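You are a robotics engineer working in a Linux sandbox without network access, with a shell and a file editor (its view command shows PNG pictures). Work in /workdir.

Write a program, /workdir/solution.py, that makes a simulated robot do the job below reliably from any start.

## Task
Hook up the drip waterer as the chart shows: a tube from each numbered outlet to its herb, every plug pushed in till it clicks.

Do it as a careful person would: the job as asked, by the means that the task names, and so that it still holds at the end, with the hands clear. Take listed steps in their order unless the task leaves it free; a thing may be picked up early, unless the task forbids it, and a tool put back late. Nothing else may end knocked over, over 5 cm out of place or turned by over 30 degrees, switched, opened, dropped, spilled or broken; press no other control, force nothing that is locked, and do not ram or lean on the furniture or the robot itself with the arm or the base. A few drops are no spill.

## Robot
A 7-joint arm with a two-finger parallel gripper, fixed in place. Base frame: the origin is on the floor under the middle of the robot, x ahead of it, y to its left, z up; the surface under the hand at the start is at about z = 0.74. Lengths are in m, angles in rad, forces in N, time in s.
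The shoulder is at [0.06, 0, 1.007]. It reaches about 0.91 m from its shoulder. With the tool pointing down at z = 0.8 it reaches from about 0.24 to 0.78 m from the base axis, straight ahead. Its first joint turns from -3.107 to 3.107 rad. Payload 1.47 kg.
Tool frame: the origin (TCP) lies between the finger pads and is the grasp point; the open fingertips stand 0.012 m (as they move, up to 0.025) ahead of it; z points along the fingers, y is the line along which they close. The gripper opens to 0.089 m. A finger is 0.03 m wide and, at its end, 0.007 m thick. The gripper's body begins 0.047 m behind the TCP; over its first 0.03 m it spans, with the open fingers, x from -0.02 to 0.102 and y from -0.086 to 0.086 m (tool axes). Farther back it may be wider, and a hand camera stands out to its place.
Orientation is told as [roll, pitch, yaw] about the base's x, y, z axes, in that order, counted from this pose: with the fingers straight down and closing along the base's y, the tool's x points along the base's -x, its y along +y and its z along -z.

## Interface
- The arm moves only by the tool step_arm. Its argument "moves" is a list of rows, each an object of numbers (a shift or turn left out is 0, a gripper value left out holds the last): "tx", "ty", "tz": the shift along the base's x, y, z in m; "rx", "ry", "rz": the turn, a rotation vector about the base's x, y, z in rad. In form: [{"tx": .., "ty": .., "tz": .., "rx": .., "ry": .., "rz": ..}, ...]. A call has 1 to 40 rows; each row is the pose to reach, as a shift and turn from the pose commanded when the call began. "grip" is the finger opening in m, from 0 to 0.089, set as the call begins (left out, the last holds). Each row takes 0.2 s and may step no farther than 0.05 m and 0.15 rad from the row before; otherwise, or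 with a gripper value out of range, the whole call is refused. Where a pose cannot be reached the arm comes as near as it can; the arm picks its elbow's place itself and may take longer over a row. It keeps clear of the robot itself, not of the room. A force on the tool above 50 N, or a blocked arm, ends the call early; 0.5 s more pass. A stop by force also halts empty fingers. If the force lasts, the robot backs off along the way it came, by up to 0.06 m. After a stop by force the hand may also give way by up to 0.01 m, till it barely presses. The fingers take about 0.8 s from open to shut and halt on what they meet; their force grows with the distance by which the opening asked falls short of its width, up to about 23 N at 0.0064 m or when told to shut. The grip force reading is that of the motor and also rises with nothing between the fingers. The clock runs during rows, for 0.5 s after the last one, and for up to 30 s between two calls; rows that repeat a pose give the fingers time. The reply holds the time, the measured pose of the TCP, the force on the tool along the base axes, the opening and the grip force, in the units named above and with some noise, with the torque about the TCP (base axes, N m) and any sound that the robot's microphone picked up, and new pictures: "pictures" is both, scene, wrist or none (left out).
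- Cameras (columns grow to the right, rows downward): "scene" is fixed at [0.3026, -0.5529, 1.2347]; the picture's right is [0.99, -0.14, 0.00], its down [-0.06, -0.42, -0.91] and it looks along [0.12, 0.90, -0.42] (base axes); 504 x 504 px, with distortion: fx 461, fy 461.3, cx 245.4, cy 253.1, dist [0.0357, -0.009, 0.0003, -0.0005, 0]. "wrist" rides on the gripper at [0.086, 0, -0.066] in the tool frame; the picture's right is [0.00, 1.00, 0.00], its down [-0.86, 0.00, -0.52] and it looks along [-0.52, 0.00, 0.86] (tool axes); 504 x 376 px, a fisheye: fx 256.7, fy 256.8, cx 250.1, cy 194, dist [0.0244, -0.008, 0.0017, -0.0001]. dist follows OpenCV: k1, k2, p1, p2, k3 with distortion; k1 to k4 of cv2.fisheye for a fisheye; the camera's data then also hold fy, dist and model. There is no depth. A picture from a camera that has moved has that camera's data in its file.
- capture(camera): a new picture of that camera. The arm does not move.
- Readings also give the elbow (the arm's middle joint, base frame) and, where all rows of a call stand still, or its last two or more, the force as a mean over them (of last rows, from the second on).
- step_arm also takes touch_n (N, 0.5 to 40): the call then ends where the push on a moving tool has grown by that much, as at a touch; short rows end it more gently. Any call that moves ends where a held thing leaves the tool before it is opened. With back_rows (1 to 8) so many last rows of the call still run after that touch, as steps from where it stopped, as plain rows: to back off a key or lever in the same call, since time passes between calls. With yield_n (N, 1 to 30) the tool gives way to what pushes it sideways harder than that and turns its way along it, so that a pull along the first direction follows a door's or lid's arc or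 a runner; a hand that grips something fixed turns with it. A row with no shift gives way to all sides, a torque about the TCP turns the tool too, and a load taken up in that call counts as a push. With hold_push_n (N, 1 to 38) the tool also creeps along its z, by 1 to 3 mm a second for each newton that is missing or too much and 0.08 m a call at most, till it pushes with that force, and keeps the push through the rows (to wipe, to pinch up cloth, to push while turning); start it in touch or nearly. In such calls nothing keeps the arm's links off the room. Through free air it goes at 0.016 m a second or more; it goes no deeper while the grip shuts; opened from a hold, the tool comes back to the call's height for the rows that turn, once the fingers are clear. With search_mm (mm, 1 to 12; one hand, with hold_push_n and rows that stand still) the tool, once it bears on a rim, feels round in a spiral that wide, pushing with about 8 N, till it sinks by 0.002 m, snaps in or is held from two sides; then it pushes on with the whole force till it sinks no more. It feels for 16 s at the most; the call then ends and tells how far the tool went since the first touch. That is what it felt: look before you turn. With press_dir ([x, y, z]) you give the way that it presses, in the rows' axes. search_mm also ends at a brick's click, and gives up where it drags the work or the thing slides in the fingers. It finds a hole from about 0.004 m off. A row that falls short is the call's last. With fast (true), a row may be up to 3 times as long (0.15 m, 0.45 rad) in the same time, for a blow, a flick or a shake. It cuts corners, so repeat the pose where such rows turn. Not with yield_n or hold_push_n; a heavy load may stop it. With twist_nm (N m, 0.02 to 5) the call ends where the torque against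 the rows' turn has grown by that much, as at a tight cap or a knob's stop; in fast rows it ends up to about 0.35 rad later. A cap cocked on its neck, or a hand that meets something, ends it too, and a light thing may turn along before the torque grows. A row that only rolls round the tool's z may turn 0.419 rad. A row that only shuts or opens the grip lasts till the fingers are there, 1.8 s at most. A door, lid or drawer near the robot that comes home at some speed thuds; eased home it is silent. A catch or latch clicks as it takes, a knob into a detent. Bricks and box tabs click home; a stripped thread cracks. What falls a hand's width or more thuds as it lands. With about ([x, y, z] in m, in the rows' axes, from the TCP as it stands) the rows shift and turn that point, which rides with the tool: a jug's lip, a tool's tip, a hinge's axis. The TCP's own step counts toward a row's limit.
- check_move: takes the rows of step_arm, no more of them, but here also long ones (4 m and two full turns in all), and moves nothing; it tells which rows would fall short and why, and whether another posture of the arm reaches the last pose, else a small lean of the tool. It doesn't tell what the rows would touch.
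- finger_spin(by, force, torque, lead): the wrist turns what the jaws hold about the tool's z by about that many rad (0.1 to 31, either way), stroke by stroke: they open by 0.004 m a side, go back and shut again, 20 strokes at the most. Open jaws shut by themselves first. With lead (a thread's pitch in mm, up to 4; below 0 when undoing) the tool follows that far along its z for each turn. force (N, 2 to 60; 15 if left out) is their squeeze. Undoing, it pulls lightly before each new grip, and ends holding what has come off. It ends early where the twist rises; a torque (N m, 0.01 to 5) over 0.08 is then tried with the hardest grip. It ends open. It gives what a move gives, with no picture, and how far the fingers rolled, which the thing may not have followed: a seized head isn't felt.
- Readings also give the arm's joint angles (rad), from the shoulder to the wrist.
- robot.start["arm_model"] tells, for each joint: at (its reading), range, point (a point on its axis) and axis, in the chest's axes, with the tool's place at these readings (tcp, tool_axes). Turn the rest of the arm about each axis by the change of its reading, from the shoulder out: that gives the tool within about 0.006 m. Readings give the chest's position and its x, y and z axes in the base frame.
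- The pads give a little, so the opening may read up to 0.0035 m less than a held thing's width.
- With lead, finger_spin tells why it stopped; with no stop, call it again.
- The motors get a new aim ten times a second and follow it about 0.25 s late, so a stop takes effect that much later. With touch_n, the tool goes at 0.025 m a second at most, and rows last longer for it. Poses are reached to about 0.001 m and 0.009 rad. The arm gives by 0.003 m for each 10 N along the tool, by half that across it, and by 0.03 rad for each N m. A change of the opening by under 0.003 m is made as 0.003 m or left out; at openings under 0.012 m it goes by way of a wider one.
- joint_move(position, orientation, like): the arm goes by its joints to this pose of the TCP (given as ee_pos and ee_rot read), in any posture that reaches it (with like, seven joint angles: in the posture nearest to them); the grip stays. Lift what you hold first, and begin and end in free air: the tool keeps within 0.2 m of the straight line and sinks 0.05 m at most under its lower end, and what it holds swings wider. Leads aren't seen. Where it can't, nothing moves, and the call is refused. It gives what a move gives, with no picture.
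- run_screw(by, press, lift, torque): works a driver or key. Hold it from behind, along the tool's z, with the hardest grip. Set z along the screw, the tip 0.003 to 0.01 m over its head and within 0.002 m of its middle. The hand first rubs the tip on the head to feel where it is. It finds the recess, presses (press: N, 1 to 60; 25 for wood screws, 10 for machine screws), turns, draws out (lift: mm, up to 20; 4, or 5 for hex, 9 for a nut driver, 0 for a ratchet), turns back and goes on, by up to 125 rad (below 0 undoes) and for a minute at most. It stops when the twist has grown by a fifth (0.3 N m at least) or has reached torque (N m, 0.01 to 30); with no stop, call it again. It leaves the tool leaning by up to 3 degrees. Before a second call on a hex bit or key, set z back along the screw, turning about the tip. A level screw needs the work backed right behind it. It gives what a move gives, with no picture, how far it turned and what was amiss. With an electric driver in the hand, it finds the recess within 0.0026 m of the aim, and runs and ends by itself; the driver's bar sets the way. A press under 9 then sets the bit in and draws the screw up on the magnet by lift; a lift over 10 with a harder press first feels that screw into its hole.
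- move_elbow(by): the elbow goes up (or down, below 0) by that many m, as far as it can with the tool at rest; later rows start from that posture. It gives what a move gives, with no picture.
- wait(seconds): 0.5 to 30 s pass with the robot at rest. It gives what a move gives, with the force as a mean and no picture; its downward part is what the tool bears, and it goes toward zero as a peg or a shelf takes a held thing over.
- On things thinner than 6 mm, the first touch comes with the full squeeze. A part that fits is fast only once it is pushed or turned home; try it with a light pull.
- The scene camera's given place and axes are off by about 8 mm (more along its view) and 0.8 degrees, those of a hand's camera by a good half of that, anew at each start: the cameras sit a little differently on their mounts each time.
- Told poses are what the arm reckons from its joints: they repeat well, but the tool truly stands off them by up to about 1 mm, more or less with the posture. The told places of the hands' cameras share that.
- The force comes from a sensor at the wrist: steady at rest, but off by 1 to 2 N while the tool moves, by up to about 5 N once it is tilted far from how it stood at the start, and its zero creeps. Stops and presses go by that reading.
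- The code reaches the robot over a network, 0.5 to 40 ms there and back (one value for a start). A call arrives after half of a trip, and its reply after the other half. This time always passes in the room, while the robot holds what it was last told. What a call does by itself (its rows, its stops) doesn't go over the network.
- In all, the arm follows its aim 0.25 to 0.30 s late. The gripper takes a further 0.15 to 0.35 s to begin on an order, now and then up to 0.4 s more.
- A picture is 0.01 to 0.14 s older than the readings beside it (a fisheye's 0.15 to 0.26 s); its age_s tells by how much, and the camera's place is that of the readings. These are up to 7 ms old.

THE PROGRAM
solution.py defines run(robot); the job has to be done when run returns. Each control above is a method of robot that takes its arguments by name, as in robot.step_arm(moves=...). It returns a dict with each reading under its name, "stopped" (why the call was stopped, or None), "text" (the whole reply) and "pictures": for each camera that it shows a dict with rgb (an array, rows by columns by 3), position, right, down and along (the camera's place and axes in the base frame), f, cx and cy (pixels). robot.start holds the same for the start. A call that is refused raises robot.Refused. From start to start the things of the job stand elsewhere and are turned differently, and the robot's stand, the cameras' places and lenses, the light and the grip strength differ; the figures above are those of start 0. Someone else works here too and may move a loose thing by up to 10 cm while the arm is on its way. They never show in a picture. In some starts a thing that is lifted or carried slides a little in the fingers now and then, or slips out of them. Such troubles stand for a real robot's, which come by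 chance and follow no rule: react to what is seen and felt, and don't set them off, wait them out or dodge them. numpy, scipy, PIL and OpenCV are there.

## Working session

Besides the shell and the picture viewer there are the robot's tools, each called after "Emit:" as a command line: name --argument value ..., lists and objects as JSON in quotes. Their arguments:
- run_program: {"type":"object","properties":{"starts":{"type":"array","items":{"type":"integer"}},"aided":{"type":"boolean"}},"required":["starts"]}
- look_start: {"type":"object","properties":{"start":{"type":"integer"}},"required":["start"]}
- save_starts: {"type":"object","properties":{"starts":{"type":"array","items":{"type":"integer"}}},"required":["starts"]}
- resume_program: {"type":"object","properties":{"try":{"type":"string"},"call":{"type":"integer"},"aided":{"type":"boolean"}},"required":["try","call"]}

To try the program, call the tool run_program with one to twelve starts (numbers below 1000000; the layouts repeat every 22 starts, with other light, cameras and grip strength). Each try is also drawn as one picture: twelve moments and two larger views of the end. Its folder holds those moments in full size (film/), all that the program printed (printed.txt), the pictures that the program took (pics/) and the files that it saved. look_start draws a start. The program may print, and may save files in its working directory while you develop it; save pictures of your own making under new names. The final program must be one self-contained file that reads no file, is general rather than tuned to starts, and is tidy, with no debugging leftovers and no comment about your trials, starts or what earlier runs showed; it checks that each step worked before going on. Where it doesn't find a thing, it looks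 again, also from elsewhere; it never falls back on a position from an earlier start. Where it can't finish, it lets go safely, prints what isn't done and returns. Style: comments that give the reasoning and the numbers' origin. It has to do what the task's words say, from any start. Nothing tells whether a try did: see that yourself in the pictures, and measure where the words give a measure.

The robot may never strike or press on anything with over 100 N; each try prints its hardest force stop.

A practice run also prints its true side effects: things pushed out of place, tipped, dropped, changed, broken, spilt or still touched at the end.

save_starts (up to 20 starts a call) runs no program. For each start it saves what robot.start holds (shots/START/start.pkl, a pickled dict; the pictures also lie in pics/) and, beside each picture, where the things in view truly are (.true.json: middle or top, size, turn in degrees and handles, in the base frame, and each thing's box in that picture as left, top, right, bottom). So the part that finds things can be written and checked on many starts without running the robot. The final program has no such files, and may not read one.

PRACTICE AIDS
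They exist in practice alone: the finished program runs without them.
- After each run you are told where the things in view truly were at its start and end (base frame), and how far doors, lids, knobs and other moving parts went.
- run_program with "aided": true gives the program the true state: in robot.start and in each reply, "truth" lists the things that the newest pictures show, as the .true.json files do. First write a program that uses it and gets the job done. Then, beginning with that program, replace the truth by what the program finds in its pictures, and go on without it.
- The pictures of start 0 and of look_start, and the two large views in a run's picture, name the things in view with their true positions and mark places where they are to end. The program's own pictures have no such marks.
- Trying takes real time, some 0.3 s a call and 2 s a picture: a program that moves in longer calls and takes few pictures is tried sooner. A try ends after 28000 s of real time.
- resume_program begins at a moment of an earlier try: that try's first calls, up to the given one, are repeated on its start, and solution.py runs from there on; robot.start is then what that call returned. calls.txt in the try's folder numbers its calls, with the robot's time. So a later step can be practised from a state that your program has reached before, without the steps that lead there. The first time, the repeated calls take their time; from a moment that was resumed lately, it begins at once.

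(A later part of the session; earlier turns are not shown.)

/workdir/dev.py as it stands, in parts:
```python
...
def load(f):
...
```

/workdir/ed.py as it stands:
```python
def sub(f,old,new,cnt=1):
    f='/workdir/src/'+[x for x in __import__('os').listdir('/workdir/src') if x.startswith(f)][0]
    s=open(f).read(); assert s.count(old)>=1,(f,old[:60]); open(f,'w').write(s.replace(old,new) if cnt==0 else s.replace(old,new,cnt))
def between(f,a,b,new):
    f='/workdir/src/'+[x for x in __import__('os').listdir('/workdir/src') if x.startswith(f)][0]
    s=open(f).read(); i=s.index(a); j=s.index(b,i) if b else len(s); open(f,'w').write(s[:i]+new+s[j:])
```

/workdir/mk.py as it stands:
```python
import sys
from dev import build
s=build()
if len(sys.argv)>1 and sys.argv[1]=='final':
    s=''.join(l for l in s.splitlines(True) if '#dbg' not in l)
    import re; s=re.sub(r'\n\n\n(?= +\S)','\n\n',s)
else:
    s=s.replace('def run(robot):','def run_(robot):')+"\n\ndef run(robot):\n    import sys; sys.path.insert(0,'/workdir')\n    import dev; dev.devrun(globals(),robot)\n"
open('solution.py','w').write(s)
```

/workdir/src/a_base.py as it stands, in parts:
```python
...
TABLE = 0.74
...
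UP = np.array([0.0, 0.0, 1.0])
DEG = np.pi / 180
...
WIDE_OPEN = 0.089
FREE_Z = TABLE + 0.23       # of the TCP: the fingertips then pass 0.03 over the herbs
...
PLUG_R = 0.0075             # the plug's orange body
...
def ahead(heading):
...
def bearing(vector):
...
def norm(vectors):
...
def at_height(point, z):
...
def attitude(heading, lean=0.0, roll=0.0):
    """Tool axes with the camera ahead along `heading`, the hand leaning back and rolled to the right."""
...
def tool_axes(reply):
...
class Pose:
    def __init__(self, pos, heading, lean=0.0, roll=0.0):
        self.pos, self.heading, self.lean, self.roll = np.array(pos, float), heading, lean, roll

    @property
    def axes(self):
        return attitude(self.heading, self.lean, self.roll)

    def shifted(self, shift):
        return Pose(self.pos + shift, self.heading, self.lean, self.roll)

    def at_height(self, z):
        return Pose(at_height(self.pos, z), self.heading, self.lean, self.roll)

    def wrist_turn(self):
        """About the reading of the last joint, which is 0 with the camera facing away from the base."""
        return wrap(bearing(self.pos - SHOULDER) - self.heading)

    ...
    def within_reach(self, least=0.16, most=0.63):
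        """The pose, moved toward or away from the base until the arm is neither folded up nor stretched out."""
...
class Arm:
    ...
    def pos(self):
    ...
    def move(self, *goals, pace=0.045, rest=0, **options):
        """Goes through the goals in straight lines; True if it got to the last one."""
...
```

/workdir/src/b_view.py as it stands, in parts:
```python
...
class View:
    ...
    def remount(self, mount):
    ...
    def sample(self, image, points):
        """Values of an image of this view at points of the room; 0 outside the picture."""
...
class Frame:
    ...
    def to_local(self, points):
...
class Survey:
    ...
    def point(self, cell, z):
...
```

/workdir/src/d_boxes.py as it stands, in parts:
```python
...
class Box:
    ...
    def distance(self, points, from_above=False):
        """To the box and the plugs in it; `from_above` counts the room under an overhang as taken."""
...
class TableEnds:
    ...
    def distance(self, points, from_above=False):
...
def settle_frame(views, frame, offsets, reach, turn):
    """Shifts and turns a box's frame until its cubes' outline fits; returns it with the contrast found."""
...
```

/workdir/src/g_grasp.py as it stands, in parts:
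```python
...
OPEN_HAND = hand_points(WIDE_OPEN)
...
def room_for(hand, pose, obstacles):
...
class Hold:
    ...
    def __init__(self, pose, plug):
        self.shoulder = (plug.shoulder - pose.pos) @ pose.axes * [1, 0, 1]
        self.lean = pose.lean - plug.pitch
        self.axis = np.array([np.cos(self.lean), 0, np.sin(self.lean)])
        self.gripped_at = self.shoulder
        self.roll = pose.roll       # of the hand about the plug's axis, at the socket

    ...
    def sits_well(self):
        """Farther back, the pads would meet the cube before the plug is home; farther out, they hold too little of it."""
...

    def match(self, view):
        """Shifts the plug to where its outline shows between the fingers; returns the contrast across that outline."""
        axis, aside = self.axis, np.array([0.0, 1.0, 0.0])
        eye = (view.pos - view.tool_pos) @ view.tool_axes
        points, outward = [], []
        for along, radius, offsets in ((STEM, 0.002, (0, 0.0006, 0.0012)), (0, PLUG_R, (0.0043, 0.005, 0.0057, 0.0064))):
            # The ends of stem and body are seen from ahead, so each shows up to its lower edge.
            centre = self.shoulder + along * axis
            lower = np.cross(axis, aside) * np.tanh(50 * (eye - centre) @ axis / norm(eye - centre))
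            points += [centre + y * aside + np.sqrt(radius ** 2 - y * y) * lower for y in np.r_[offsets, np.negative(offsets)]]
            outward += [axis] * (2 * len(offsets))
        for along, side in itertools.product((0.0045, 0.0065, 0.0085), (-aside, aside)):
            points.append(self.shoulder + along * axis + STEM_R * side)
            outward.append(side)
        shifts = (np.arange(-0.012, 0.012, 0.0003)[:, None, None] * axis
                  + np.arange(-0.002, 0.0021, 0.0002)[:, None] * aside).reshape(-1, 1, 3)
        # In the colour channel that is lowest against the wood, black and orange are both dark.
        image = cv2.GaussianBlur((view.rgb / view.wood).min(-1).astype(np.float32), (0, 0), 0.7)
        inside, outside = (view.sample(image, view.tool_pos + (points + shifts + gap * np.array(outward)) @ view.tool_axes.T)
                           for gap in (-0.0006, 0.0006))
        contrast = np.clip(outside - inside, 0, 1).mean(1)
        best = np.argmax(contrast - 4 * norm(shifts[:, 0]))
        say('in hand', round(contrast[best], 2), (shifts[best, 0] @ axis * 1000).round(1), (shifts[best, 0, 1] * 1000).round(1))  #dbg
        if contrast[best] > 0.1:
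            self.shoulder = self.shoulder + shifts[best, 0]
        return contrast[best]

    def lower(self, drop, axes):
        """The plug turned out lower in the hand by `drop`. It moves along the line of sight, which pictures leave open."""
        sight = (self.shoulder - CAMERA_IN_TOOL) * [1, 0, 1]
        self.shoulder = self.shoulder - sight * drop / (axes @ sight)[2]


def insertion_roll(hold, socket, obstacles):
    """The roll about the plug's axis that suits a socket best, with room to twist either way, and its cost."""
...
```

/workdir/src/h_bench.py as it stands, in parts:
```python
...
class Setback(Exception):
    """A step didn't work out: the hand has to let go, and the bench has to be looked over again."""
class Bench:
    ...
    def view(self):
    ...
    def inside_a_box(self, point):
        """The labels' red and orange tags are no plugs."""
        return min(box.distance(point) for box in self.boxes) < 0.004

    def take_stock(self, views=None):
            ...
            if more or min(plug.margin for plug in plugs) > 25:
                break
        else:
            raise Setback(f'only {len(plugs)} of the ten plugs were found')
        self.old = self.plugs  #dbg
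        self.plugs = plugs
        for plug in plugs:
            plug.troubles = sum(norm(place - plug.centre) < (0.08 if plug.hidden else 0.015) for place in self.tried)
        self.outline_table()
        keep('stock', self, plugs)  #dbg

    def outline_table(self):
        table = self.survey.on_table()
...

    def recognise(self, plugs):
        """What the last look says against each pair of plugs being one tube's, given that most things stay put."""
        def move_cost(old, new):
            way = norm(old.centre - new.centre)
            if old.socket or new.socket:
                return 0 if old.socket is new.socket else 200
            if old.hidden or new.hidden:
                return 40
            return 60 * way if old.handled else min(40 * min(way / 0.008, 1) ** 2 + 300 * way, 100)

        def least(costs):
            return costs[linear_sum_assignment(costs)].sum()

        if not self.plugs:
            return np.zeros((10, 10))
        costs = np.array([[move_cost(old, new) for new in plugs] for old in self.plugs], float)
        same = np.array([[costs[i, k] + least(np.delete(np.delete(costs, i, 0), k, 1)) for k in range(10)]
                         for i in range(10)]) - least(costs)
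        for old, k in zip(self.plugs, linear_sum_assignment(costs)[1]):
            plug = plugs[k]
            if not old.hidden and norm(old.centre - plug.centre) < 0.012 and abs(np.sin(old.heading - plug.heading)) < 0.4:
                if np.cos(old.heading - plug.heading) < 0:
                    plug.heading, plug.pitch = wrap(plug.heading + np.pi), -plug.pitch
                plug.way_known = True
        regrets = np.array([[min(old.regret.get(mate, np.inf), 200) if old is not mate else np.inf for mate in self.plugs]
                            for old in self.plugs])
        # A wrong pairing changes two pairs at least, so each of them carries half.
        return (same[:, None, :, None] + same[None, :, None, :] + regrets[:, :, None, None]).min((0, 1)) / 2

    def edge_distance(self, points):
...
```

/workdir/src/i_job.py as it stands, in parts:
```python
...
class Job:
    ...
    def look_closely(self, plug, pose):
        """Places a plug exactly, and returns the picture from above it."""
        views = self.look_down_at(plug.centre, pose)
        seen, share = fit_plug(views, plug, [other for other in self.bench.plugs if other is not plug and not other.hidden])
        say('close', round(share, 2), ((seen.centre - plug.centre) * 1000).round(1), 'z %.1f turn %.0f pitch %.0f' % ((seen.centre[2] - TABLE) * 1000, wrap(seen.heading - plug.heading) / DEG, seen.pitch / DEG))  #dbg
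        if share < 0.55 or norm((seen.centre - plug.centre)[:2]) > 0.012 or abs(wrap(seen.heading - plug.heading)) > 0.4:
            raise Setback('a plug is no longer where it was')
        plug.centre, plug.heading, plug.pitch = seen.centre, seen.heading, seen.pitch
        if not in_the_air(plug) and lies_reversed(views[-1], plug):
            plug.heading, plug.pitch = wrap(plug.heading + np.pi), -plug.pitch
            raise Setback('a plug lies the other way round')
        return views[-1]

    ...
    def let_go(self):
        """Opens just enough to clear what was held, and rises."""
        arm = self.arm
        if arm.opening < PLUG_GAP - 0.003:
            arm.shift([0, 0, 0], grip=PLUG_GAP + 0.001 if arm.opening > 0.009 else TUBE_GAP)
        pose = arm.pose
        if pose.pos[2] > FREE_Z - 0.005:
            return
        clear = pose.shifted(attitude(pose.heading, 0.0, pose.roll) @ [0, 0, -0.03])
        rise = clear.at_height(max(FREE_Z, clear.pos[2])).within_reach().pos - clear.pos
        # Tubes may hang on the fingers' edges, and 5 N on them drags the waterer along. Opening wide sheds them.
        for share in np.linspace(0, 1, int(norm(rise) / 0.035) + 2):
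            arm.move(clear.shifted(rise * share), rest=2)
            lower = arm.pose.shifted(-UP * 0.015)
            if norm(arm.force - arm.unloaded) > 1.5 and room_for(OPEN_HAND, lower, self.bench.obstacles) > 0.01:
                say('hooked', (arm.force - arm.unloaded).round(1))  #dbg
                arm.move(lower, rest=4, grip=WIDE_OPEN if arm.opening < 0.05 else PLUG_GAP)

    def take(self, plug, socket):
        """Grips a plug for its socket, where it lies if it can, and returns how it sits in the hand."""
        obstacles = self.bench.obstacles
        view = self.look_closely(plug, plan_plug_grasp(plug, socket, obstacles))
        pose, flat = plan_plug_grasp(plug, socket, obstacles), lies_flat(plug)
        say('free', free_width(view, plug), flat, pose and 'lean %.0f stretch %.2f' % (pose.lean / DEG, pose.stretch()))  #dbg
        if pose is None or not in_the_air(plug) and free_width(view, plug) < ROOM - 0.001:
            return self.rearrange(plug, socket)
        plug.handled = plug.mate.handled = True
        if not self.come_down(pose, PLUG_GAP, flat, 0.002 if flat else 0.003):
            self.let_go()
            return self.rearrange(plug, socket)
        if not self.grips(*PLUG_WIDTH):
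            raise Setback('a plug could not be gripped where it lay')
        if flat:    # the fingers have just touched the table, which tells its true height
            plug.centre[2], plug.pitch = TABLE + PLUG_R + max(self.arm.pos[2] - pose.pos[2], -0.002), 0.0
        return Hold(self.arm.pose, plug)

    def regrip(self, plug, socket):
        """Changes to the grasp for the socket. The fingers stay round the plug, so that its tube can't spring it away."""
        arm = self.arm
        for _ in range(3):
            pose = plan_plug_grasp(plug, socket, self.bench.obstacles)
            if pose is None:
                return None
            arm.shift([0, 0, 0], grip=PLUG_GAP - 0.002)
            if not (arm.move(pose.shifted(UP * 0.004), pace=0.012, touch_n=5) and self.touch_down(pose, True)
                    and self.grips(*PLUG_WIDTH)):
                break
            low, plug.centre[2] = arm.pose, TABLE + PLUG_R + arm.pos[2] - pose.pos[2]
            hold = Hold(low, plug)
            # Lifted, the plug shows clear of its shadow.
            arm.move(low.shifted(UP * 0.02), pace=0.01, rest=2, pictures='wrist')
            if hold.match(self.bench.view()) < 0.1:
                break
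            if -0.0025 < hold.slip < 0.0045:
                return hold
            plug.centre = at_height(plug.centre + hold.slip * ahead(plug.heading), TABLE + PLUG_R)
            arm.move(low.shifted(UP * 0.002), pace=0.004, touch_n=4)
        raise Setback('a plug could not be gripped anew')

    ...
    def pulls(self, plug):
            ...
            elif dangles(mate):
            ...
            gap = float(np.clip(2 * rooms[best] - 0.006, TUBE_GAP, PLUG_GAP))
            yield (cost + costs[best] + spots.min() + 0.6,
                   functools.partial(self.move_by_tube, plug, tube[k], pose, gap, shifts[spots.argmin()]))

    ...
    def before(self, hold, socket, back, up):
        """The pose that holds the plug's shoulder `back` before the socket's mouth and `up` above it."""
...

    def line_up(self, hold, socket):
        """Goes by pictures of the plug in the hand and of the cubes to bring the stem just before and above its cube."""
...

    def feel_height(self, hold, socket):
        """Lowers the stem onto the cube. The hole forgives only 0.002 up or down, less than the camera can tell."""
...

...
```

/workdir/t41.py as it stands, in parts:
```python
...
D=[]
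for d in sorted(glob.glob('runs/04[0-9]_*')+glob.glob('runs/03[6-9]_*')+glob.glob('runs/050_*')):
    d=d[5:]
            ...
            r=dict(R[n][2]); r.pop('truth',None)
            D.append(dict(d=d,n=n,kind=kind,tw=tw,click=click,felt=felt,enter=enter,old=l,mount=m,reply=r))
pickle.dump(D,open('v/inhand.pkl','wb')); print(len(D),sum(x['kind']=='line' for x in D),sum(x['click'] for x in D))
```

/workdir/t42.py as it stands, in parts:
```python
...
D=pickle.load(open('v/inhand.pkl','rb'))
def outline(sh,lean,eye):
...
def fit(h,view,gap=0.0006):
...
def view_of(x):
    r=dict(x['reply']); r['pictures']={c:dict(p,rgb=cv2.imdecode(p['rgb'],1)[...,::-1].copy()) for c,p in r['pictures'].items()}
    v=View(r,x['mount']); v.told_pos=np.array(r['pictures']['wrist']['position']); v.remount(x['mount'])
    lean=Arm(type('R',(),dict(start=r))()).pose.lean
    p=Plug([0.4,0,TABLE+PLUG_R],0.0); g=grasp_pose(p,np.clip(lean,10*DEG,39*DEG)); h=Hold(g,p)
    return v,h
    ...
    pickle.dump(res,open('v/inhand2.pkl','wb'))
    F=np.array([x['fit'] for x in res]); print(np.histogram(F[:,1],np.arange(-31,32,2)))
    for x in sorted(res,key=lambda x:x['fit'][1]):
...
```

View /workdir/v/a.png

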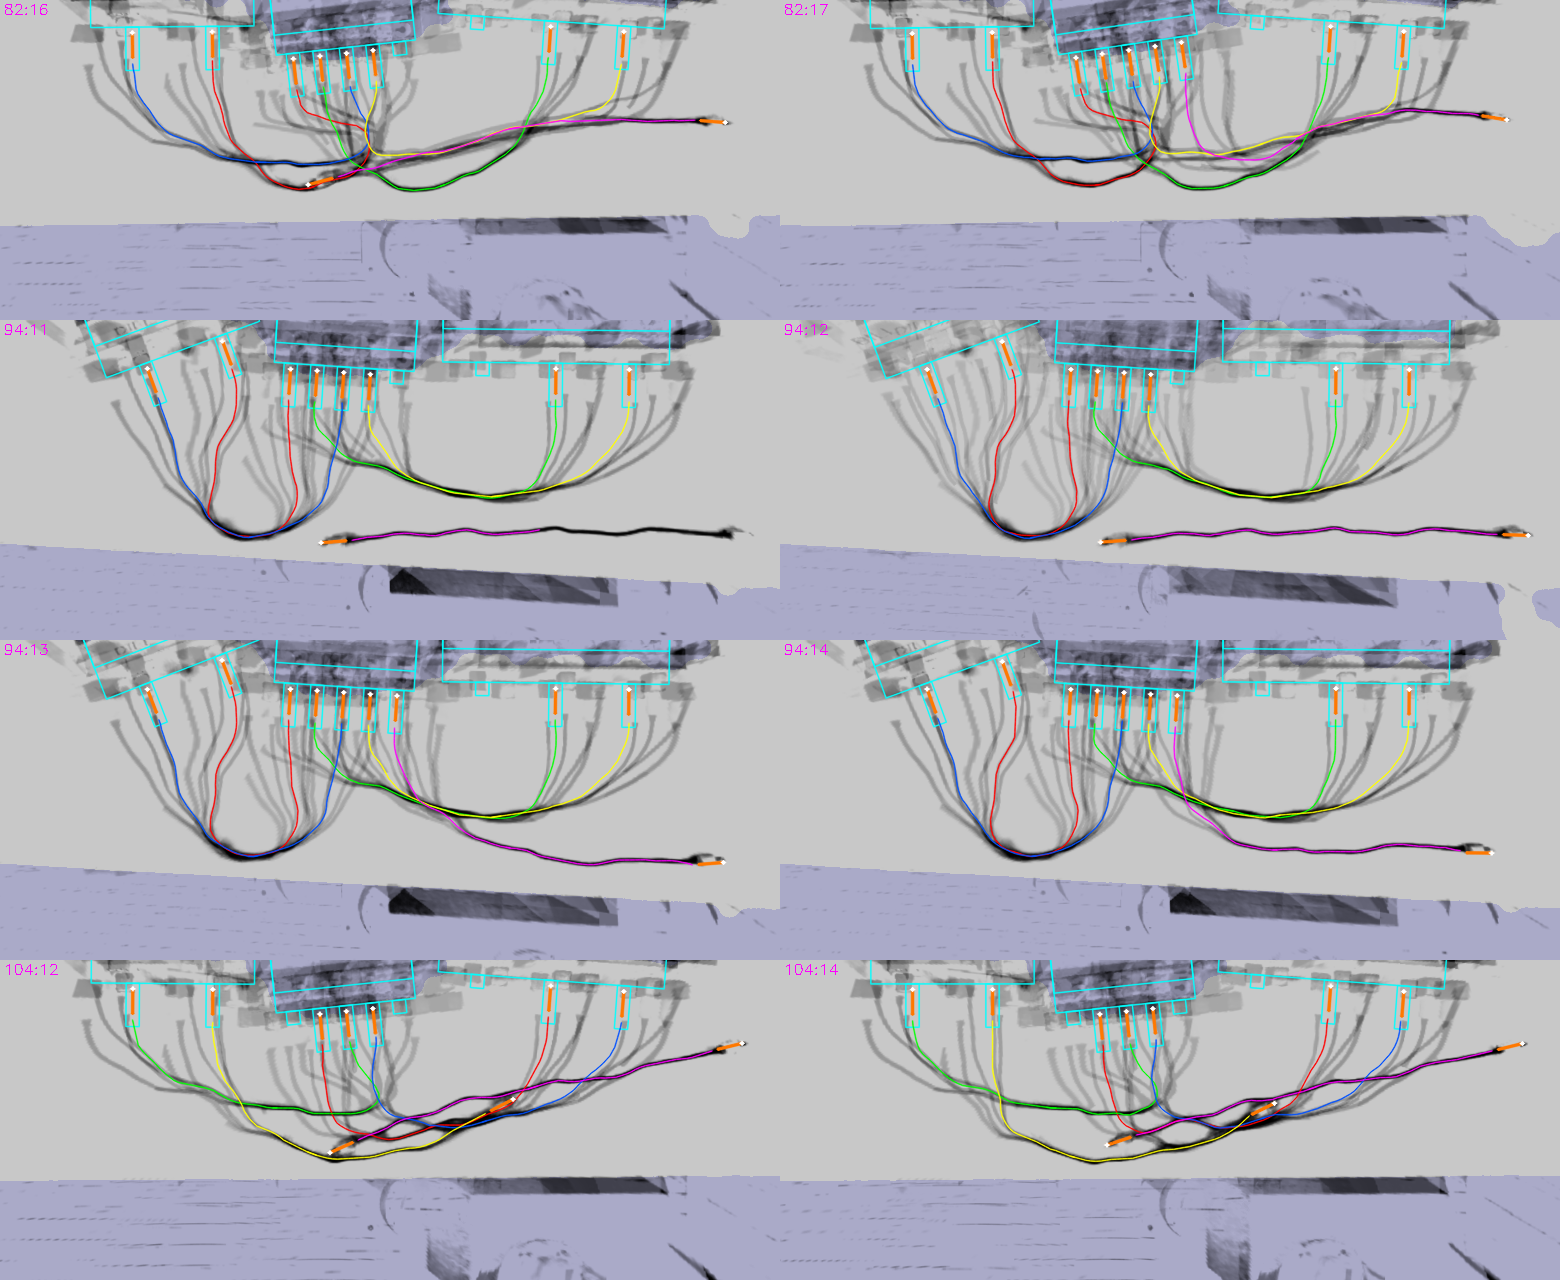

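```bash
cd /workdir; sed -i "s/+glob.glob('runs\/050_\*')):/+glob.glob('runs\/05[01]_*')):/; s/glob.glob('runs\/03\[6-9\]_\*')/glob.glob('runs\/03[89]_*')/" t41.py; python t41.py; python - <<'E'
s=open('t42.py').read()
s=s.replace("v.told_pos=np.array(r['pictures']['wrist']['position']); v.remount(x['mount'])","\n    if x['d']<'051': v.told_pos=np.array(r['pictures']['wrist']['position']); v.remount(x['mount'])").replace("x['mount']); \n","x['mount'])\n")
s=s[:s.index("    F=np.array")]
open('t42.py','w').write(s)
E
python t42.py; python - <<'E'
import pickle,numpy as np,re,cv2
res=[x for x in pickle.load(open('v/inhand2.pkl','rb')) if x['felt'] is not None and x['enter']]
A=np.array([[x['felt'],x['fit'][1],x['tw'],float(re.findall(r'-?\d+\.\d*',x['enter'])[0]),float(re.findall(r'-?\d+\.\d*',x['enter'])[5]),x['fit'][0],x['fit'][0]-x['zero'][0]] for x in res])
np.set_printoptions(precision=2,suppress=True)
print(len(A),A.mean(0),A.std(0)); print(np.corrcoef(A.T))
for x,a in zip(res,A):
    if a[0]>1.0 or a[1]>3 or a[2]>6 or a[1]<-7 or a[0]<-2.2: print(x['d'],x['n'],round(x['lean']),a)
E
```

```text
351 266 265
266 [-0.27 -0.32  4.58 -5.83  0.89  0.62  0.01] [0.89 3.32 1.94 0.61 1.11 0.1  0.02]
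[[ 1.    0.25  0.05 -0.21  0.15  0.05  0.11]
 [ 0.25  1.    0.23 -0.28  0.09 -0.09  0.39]
 [ 0.05  0.23  1.   -0.51  0.13 -0.1   0.56]
 [-0.21 -0.28 -0.51  1.   -0.13  0.05 -0.46]
 [ 0.15  0.09  0.13 -0.13  1.   -0.06  0.11]
 [ 0.05 -0.09 -0.1   0.05 -0.06  1.   -0.03]
 [ 0.11  0.39  0.56 -0.46  0.11 -0.03  1.  ]]
038_start49 24 14 [ -0.5  -10.     6.    -5.6    0.4    0.53   0.07]
038_start49 289 10 [ 0.6  24.    9.   -8.1   3.4   0.5   0.06]
038_start49 381 10 [-0.7  24.    4.   -5.7   2.1   0.49  0.03]
038_start49 476 10 [-0.7   0.    7.   -5.1   0.8   0.62  0.  ]
038_start51 66 14 [ 0.1   8.    3.   -5.6   0.8   0.48  0.06]
038_start52 273 14 [ 2.2   4.    4.   -7.3   1.6   0.61  0.03]
038_start53 226 14 [-2.8  -4.    7.   -5.6   1.7   0.59  0.03]
038_start54 162 10 [ 1.3   0.    5.   -6.1   1.4   0.66  0.  ]
038_start59 83 14 [ 0.5   4.    3.   -5.6   1.4   0.57  0.01]
038_start65 271 10 [-3.4  -6.    9.   -7.3   1.2   0.61  0.1 ]
038_start65 333 10 [-2.2  -4.    7.   -5.7   2.4   0.71  0.06]
042_start53 80 14 [ 0.2   4.    4.   -5.7   2.7   0.52  0.01]
050_start36 56 14 [-7.9   0.    5.   -5.6   1.2   0.39  0.  ]
050_start36 211 10 [ 2.5   6.   23.   -7.6   3.7   0.29  0.03]
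050_start49 24 14 [-0.2  -8.    7.   -5.7  -1.2   0.52  0.05]
050_start49 213 14 [-1.   10.    4.   -5.4  -1.    0.5   0.06]
050_start49 289 10 [-2.   -4.    7.   -5.9  -0.1   0.68  0.05]
050_start50 210 10 [ 1.2   4.    4.   -7.2   0.2   0.39  0.01]
050_start67 372 10 [ 2.    8.    9.   -8.1   0.    0.68  0.16]
050_start84 62 14 [-2.4   0.    4.   -4.9   1.1   0.55  0.  ]
050_start85 116 14 [-2.4  -4.    7.   -6.   -1.6   0.69  0.02]
050_start86 203 14 [-2.9  -4.    7.   -6.8   0.6   0.6   0.02]
051_start102 199 14 [-2.1  -2.    8.   -6.1   0.7   0.55  0.01]
051_start106 61 14 [-0.8  16.    4.   -5.8  -0.9   0.46  0.1 ]
051_start36 157 10 [-0.9  -2.    7.   -6.3   1.4   0.48  0.01]
051_start36 192 14 [-1.7  -2.   12.   -7.5  -0.1   0.6   0.01]
051_start49 24 14 [-0.4  -2.    7.   -5.8   1.2   0.62  0.01]
051_start82 52 14 [  0.2  -14.     5.    -6.1    3.     0.54   0.03]
051_start82 536 10 [ 2.2  16.   19.   -8.9   4.2   0.75  0.25]
051_start89 435 10 [ 2.2   6.   12.   -8.1   1.3   0.68  0.08]
051_start94 176 10 [ 1.1   0.    7.   -7.2   0.6   0.41  0.  ]
051_start94 394 10 [ 0.9   4.    4.   -6.3  -1.1   0.68  0.04]
```

```bash
cd /workdir; python - <<'E'
s=open('t41.py').read()
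s=s.replace("            D.append(dict(","            n2=next((m for m in range(n+1,n+3) if 'wrist' in R[m][2].get('pictures',{})),None) if n+3<len(R) else None\n            r2=n2 and dict(R[n2][2])\n            if r2: r2.pop('truth',None)\n            D.append(dict(reply2=r2,")
open('t41.py','w').write(s)
E
python t41.py; cat > t44.py <<'E'
from t42 import *
import re
res=[]
for x in D:
    if x['kind']!='line' or not x['reply2'] or x['felt'] is None or not x['enter']: continue
    v,h=view_of(x); o=fit(h,v); v2,_=view_of(dict(x,reply=x['reply2'])); o2=fit(h,v2)
    res.append(dict(d=x['d'],n=x['n'],felt=x['felt'],tw=x['tw'],o=o,o2=o2,lean=h.lean/DEG))
pickle.dump(res,open('v/inhand3.pkl','wb'))
E
python t44.py; cat > t45.py <<'E'
import pickle,numpy as np
np.set_printoptions(precision=2,suppress=True,linewidth=200)
res=pickle.load(open('v/inhand3.pkl','rb'))
def best(c,p): k=np.argmax(c-0.001*np.abs(p)); return p[k],c[k],c[k]-c[15]
B=[]
for x in res:
    p=x['o'][:,1]; a,b,c=best(x['o'][:,0],p),best(x['o2'][:,0],p),best((x['o'][:,0]+x['o2'][:,0])/2,p); B.append((a[0],b[0],c[0]))
    if max(a[0],b[0],c[0])>3 or x['felt']>1.5 or x['tw']>8: print(x['d'],x['n'],x['felt'],x['tw'],np.array(a),np.array(b),np.array(c))
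print(np.std(B,0),np.mean(B,0))
E
python t45.py
```

```text
351 266 265
038_start49 289 0.6 9 [24.    0.5   0.06] [6.   0.72 0.11] [6.   0.58 0.06]
038_start49 381 -0.7 4 [24.    0.49  0.03] [0.   0.74 0.  ] [0.  0.6 0. ]
038_start51 66 0.1 3 [8.   0.48 0.06] [0.   0.57 0.  ] [4.   0.51 0.02]
038_start52 273 2.2 4 [4.   0.61 0.03] [2.   0.59 0.01] [2.   0.6  0.02]
038_start59 83 0.5 3 [4.   0.57 0.01] [2.   0.57 0.01] [2.   0.57 0.01]
038_start61 140 0.5 5 [2.   0.63 0.  ] [4.   0.66 0.01] [2.   0.64 0.  ]
038_start65 271 -3.4 9 [-6.    0.61  0.1 ] [-6.    0.7   0.12] [-6.    0.66  0.11]
042_start53 80 0.2 4 [4.   0.52 0.01] [2.   0.57 0.01] [4.   0.55 0.01]
050_start36 211 2.5 23 [6.   0.29 0.03] [8.   0.63 0.12] [8.   0.46 0.08]
050_start49 213 -1.0 4 [10.    0.5   0.06] [0.   0.68 0.  ] [0.   0.56 0.  ]
050_start50 210 1.2 4 [4.   0.39 0.01] [6.   0.55 0.04] [4.   0.47 0.02]
050_start67 372 2.0 9 [8.   0.68 0.16] [8.   0.7  0.17] [8.   0.69 0.17]
051_start106 61 -0.8 4 [16.    0.46  0.1 ] [0.   0.64 0.  ] [0.  0.5 0. ]
051_start36 192 -1.7 12 [-2.    0.6   0.01] [-2.    0.65  0.01] [-2.    0.62  0.01]
051_start82 536 2.2 19 [16.    0.75  0.25] [16.    0.68  0.23] [16.    0.71  0.24]
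051_start89 435 2.2 12 [6.   0.68 0.08] [6.   0.66 0.08] [6.   0.67 0.08]
051_start94 176 1.1 7 [0.   0.41 0.  ] [6.   0.71 0.08] [6.   0.56 0.04]
051_start94 394 0.9 4 [4.   0.68 0.04] [4.   0.68 0.03] [4.   0.68 0.03]
[3.32 2.37 1.93] [-0.32 -0.55 -0.41]
```

```bash
cd /workdir; cp -r src src_051; cat > e6.py <<'E'
from ed import *
sub('g','''        self.axis = np.array([np.cos(self.lean), 0, np.sin(self.lean)])
        self.gripped_at''','''        self.gripped_at''')
sub('g','''    @property
    def slip(self):''','''    @property
    def axis(self):
        return np.array([np.cos(self.lean), 0, np.sin(self.lean)])

    @property
    def slip(self):''')
sub('g','''    def match(self, view):
        """Shifts the plug to where its outline shows between the fingers; returns the contrast across that outline."""
        axis, aside = self.axis, np.array([0.0, 1.0, 0.0])
''','''    def fit(self, view, lean):
        """The contrast across the outline of a plug held at that lean, and the shift with which it shows best."""
        axis, aside = np.array([np.cos(lean), 0, np.sin(lean)]), np.array([0.0, 1.0, 0.0])
''')
between('g','        shifts = (np.arange(-0.012, 0.012, 0.0003)','    def lower(self','''        shifts = (np.arange(-0.012, 0.012, 0.0002)[:, None, None] * self.axis
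                  + np.arange(-0.002, 0.0021, 0.0002)[:, None] * aside).reshape(-1, 1, 3)
        # Against the wood, black and shaded orange are dark in the lowest colour channel; lit orange lacks green.
        rgb = cv2.GaussianBlur((view.rgb / view.wood).astype(np.float32), (0, 0), 0.7)
        image = np.dstack([rgb.min(-1), 1.5 * (rgb[..., 1] - rgb[..., 0])])
        inside, outside = (view.sample(image, view.tool_pos + (points + shifts + gap * np.array(outward)) @ view.tool_axes.T)
                           for gap in (-0.0006, 0.0006))
        contrast = np.clip((outside - inside).max(-1), 0, 1).mean(1)
        best = np.argmax(contrast - 4 * norm(shifts[:, 0]))
        return contrast[best], shifts[best, 0]

    def match(self, view):
        """Shifts the plug to where it shows between the fingers; False if it doesn't."""
        contrast, shift = self.fit(view, self.lean)
        say('in hand', round(contrast, 2), (shift @ self.axis * 1000).round(1), (shift[1] * 1000).round(1))  #dbg
        if contrast > 0.13:
            self.shoulder = self.shoulder + shift
        return contrast > 0.13

    def level(self, view):
        """A plug whose rear lay on a tube sits nose down, and would bind in the hole. True if the hand has to lean more."""
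        dips = np.arange(-6, 21, 2) * DEG
        fits = [self.fit(view, self.lean + dip) for dip in dips]
        best = np.argmax([contrast for contrast, _ in fits] - 0.06 * np.abs(dips))
        say('dip', round(dips[best] / DEG), round(fits[best][0], 2), (fits[best][1] * 1000).round(1))  #dbg
        if dips[best] < 3 * DEG or fits[best][0] < 0.45:      # the picture tells it to about 2 degrees
            return False
        self.lean, self.shoulder = self.lean + dips[best], self.shoulder + fits[best][1]
        return True

''')
sub('i','if hold.match(self.bench.view()) < 0.1:','if not hold.match(self.bench.view()):')
between('i','    def line_up(self','    def feel_height','''    def sight_cubes(self, box, offsets, reach, least):
        """Places a box by the cubes that the last picture shows."""
        frame, contrast = settle_frame([self.bench.view()], box.frame, offsets, reach, 0.0)
        say('cube', round(contrast, 2), (box.frame.to_local(frame.origin)[:2] * 1000).round(1))  #dbg
        if contrast < least:
            raise Setback('a box is no longer where it was')
        box.frame = frame

    def line_up(self, hold, socket):
        """Goes by pictures of the plug in the hand and of the cubes to bring the stem just before and above its cube."""
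        if not (hold.match(self.bench.view()) and hold.sits_well()):
            raise Setback('a plug slid in the fingers')
        # From afar the cubes stand against the shaded box and show weakly; close up they must show clearly.
        self.sight_cubes(socket.box, socket.box.offsets, 0.009, 0.1)
        for levelled in (False, True):
            if not self.arm.move(self.before(hold, socket, 0.02, 0.023), pace=0.02, rest=2, touch_n=6, pictures='wrist'):
                raise Setback('something is in the way of a socket')
            self.sight_cubes(socket.box, [socket.offset], 0.005, 0.2)
            if levelled or not hold.level(self.bench.view()):
                return
            cost, hold.roll = insertion_roll(hold, socket, self.bench.obstacles)
            if cost == np.inf:
                raise Setback('a plug sits askew in the fingers')

''')
between('i','        pose = arm.pose\n        if pose.pos[2] > FREE_Z - 0.005:','    def take(self','''        if arm.pos[2] > FREE_Z - 0.005:
            return
        pose, released = arm.pose, arm.force
        arm.move(pose.shifted(attitude(pose.heading, 0.0, pose.roll) @ [0, 0, -0.03]), rest=2)
        for _ in range(14):
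            # The reading shifts with the hand's tilt, so a load has to show against both of the earlier ones.
            load = min(arm.force - arm.unloaded, arm.force - released, key=norm)
            eased = arm.pose.shifted(0.025 * ahead(bearing(load)) - 0.015 * UP)
            # A tube may hang on a finger's edge, and 5 N on it drags a box along. Opening wide and giving way sheds it.
            if norm(load) > 1.5 and room_for(OPEN_HAND, eased, self.bench.obstacles) > 0.01:
                say('hooked', load.round(1))  #dbg
                arm.move(eased, rest=4, grip=WIDE_OPEN if arm.opening < 0.06 else 0.04)
            elif arm.pos[2] > FREE_Z - 0.005:
                return
            arm.move(arm.pose.at_height(min(arm.pos[2] + 0.03, FREE_Z)).within_reach(), rest=2)

''')
sub('h','return min(box.distance(point) for box in self.boxes) < 0.004','return min(box.distance(at_height(point, max(point[2], TABLE))) for box in self.boxes) < 0.004')
sub('h','''        self.outline_table()
''','''        self.outline_table()
        for plug in plugs:
            self.rest_on_table(plug, views)
''')
sub('h','''    def recognise(self''','''    def rest_on_table(self, plug, views):
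        """Seen from one side only, or partly covered, a plug may seem to have sunk into the table along the line of sight."""
        sunk, sight = TABLE + PLUG_R - plug.centre[2], min((view.pos - plug.centre for view in views), key=norm)
        if 0.004 < sunk < 0.022 and not plug.hidden and self.edge_distance(plug.centre) > 0.02:
            plug.centre = plug.centre + sight * sunk / sight[2]

    def recognise(self''')
sub('i','''        plug.centre, plug.heading, plug.pitch = seen.centre, seen.heading, seen.pitch
''','''        plug.centre, plug.heading, plug.pitch = seen.centre, seen.heading, seen.pitch
        self.bench.rest_on_table(plug, views[-1:])
''')
sub('i','spots.min() + 0.6','spots.min() + 0.8')
E
python e6.py; python rs.py 051_start49 12 'cycles(1)'; grep -n "self.axis =\|\.axis =" src/*.py
```

```text
resume at 393
```

```bash
cd /workdir; python rs.py 051_start49 12 'arm.unloaded=np.array([-0.2,0.3,0.4]); b.sockets[9].plugged=True; job.let_go(); b.take_stock()'
```

```text
resume at 393
```

Emit:
resume_program --try "051_start49" --call 438 --aided true

```text
start 49: the program ran to its end; ended at 1282 s after 18 calls; force stops 0; side effects: none; picture: runs/052_start49/film.png
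truly, at the start (base frame, m): drip tube middle [0.34, 0.399, 0.745]; tube plug middle [0.415, 0.686, 0.747], turned -11.0 degrees; tube plug middle [0.306, 0.108, 0.747], turned -172.0 degrees; drip tube middle [0.354, 0.381, 0.743]; tube plug middle [0.354, 0.678, 0.747], turned -7.0 degrees; tube plug middle [0.357, 0.085, 0.747], turned -9.0 degrees; drip tube middle [0.426, 0.162, 0.745]; tube plug middle [0.406, 0.46, 0.748], turned -104.0 degrees; tube plug middle [0.439, -0.136, 0.747], turned 179.0 degrees; drip tube middle [0.4, 0.26, 0.743]; tube plug middle [0.423, 0.557, 0.747], turned -2.0 degrees; tube plug middle [0.385, -0.037, 0.747], turned -176.0 degrees; drip tube middle [0.46, 0.293, 0.743]; tube plug middle [0.461, 0.592, 0.747], turned -1.0 degrees; tube plug middle [0.458, -0.005, 0.747], turned -180.0 degrees; drip waterer middle [0.633, 0.356, 0.816], turned -89.0 degrees
truly, at the end (base frame, m): drip tube middle [0.35, 0.329, 0.758]; tube plug middle [0.497, 0.544, 0.802], turned 93.0 degrees; tube plug middle [0.357, 0.061, 0.748], turned 42.0 degrees; drip tube middle [0.335, 0.06, 0.743]; tube plug middle [0.341, 0.359, 0.748], turned 176.0 degrees; tube plug middle [0.329, -0.238, 0.748], turned 177.0 degrees; drip tube middle [0.402, 0.2, 0.769]; tube plug middle [0.528, 0.393, 0.802], turned -87.0 degrees; tube plug middle [0.523, 0.048, 0.802], turned -98.0 degrees; drip tube middle [0.414, 0.151, 0.77]; tube plug middle [0.531, 0.314, 0.801], turned -87.0 degrees; tube plug middle [0.523, -0.061, 0.802], turned -96.0 degrees; drip tube middle [0.43, 0.463, 0.781]; tube plug middle [0.483, 0.663, 0.802], turned 96.0 degrees; tube plug middle [0.529, 0.352, 0.803], turned 90.0 degrees; long herb box middle [0.613, 0.047,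 0.826], turned -91.0 degrees
```

```bash
cd /workdir; cut -c1-140 runs/052_start49/log.txt; python rs.py 051_start82 16 'cycles(1)'
```

```text
  #1 step n1 {'grip': 0.022000000000000002}  t1253/9 [0.4846, 0.5427, 0.8224] F [-0.5, 0.1, 0.1] o 0.0216 j [1.0, 0.8, -0.1, 1.4, -0.2, 0.8,
  #2 step n3   t1254/14 [0.4847, 0.5431, 0.8528] F [-0.7, -0.3, -0.2] o 0.0216 j [1.0, 0.8, -0.1, 1.3, -0.2, 0.9, 0.9]  
  #3 step n3   t1256/21 [0.4846, 0.5429, 0.8836] F [-0.9, 0.2, -0.6] o 0.0216 j [1.0, 0.7, -0.1, 1.3, -0.2, 1.0, 0.9]  
  #4 step n3   t1257/25 [0.4841, 0.5435, 0.9134] F [-1.6, 0.7, -1.9] o 0.0216 j [1.0, 0.7, -0.1, 1.3, -0.1, 1.0, 0.9]  
hooked [-0.8  0.6 -1.3]
  #5 step n5 {'grip': 0.089}  t1259/33 [0.4645, 0.5578, 0.8988] F [-0.6, -1.3, -0.3] o 0.0881 j [1.1, 0.7, -0.1, 1.3, -0.2, 1.0, 1.0]  
  #6 step n3   t1260/39 [0.4646, 0.558, 0.9284] F [-1.0, -1.2, -1.2] o 0.0881 j [1.1, 0.7, -0.1, 1.2, -0.2, 1.1, 0.9]  
hooked [-0.1 -1.4 -0.9]
  #7 step n5 {'grip': 0.04}  t1262/48 [0.4624, 0.5336, 0.9138] F [-0.7, 1.1, -0.6] o 0.04 j [1.1, 0.6, -0.1, 1.4, -0.1, 1.0, 0.9]  
  #8 step n3   t1263/53 [0.4603, 0.5343, 0.9412] F [-1.7, 3.1, -3.9] o 0.0405 j [1.1, 0.6, -0.1, 1.3, -0.1, 1.1, 0.9]  
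hooked [-1.   2.8 -3.6]
  #9 step n5 {'grip': 0.089}  t1264/60 [0.454, 0.5565, 0.9284] F [-0.6, -1.2, -0.8] o 0.0881 j [1.1, 0.7, -0.1, 1.3, -0.1, 1.1, 1.0]  
  #10 step n3   t1266/67 [0.454, 0.5573, 0.9583] F [-0.5, 0.5, 0.4] o 0.0883 j [1.1, 0.7, -0.1, 1.2, -0.1, 1.1, 0.9]  
  #11 step n3   t1267/68 [0.4538, 0.5568, 0.9694] F [-0.4, 0.3, 0.3] o 0.0883 j [1.1, 0.7, -0.1, 1.2, -0.1, 1.2, 0.9]  
  #12 wait n0 {'seconds': 3}  t1271/70 [0.4538, 0.5568, 0.9694] F [-0.4, 0.2, 0.3] o 0.0883 j [1.1, 0.7, -0.1, 1.2, -0.1, 1.2, 0.9]  
  #13 step n4 {'grip': 0.089} PIC t1272/72 [0.4005, 0.5493, 1.024] F [-0.4, 0.4, 0.3] o 0.0883 j [1.1, 0.6, -0.1, 1.1, -0.1, 1.4, 1.0]  
  #14 step n5 {'grip': 0.089} PIC t1274/74 [0.3444, 0.56, 1.0009] F [-0.4, 0.3, 0.2] o 0.0883 j [1.4, 0.4, -0.2, 1.6, -0.5, 1.1, 1.4]  
  #15 step n7 {'grip': 0.089} PIC t1276/77 [0.2895, 0.3665, 0.9954] F [-0.3, 0.3, 0.1] o 0.0883 j [1.4, -0.3, -0.2, 2.4, -0.8, 1.0, 1.7]  
  #16 step n8 {'grip': 0.089} PIC t1278/79 [0.4877, 0.2973, 1.032] F [-0.4, 0.4, 0.3] o 0.0883 j [1.2, 0.2, -0.6, 1.7, 0.1, 1.3, 0.5]  
  #17 step n7 {'grip': 0.089} PIC t1280/81 [0.4031, 0.0976, 1.0028] F [-0.4, 0.4, 0.3] o 0.0883 j [1.0, -0.9, -0.5, 2.7, -0.7, 0.9, 0.8]  
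  #18 step n6 {'grip': 0.089} PIC t1282/83 [0.4971, -0.0333, 1.0291] F [-0.4, 0.2, 0.3] o 0.0883 j [1.2, -0.5, -1.1, 2.1, -0.4, 1.3, 0.2]  
stock 1 views 6 hid 0 [(44, 230, 'SS'), (69, 249, 'SS'), (43, 230, 'SS'), (39, 251, 'S'), (29, 251, '')] boxes [[2, 3], [-19, -301], [-24, 2
resume at 512
```

Emit:
resume_program --try "051_start82" --call 512 --aided true

```text
start 82: the program ran to its end; ended at 1521 s after 49 calls; force stops 0; side effects: none; picture: runs/053_start82/film.png
truly, at the start (base frame, m): drip tube middle [0.23, -0.267, 0.743]; tube plug middle [0.521, -0.201, 0.747], turned -79.0 degrees; tube plug middle [-0.061, -0.328, 0.747], turned 99.0 degrees; drip tube middle [0.451, -0.249, 0.745]; tube plug middle [0.747, -0.285, 0.747], turned 85.0 degrees; tube plug middle [0.171, -0.16, 0.747], turned -120.0 degrees; drip tube middle [0.339, -0.289, 0.745]; tube plug middle [0.631, -0.35, 0.747], turned 73.0 degrees; tube plug middle [0.044, -0.244, 0.747], turned -99.0 degrees; drip tube middle [0.412, -0.383, 0.743]; tube plug middle [0.711, -0.377, 0.747], turned -91.0 degrees; tube plug middle [0.114, -0.388, 0.747], turned -93.0 degrees; drip tube middle [0.27, -0.386, 0.745]; tube plug middle [0.566, -0.423, 0.747], turned 79.0 degrees; tube plug middle [-0.027, -0.373, 0.747], turned -91.0 degrees
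truly, at the end (base frame, m): drip tube middle [0.431, -0.279, 0.77]; tube plug middle [0.55, -0.418, 0.801], turned -18.0 degrees; tube plug middle [0.426, -0.376, 0.802], turned -164.0 degrees; drip tube middle [0.087, -0.293, 0.77]; tube plug middle [0.267, -0.392, 0.802], turned 6.0 degrees; tube plug middle [-0.19, -0.299, 0.748], turned -103.0 degrees; drip tube middle [0.148, -0.297, 0.774]; tube plug middle [0.307, -0.388, 0.801], turned -160.0 degrees; tube plug middle [-0.065, -0.411, 0.802], turned -3.0 degrees; drip tube middle [0.481, -0.288, 0.767]; tube plug middle [0.67, -0.418, 0.802], turned 0.0 degrees; tube plug middle [0.347, -0.385, 0.803], turned -3.0 degrees; drip tube middle [0.211, -0.272, 0.763]; tube plug middle [0.386, -0.38, 0.801], turned -12.0 degrees; tube plug middle [0.045, -0.42, 0.801], turned 1.0 degrees; short herb box middle [0.613, -0.507, 0.826], turned 180.0 degrees
```

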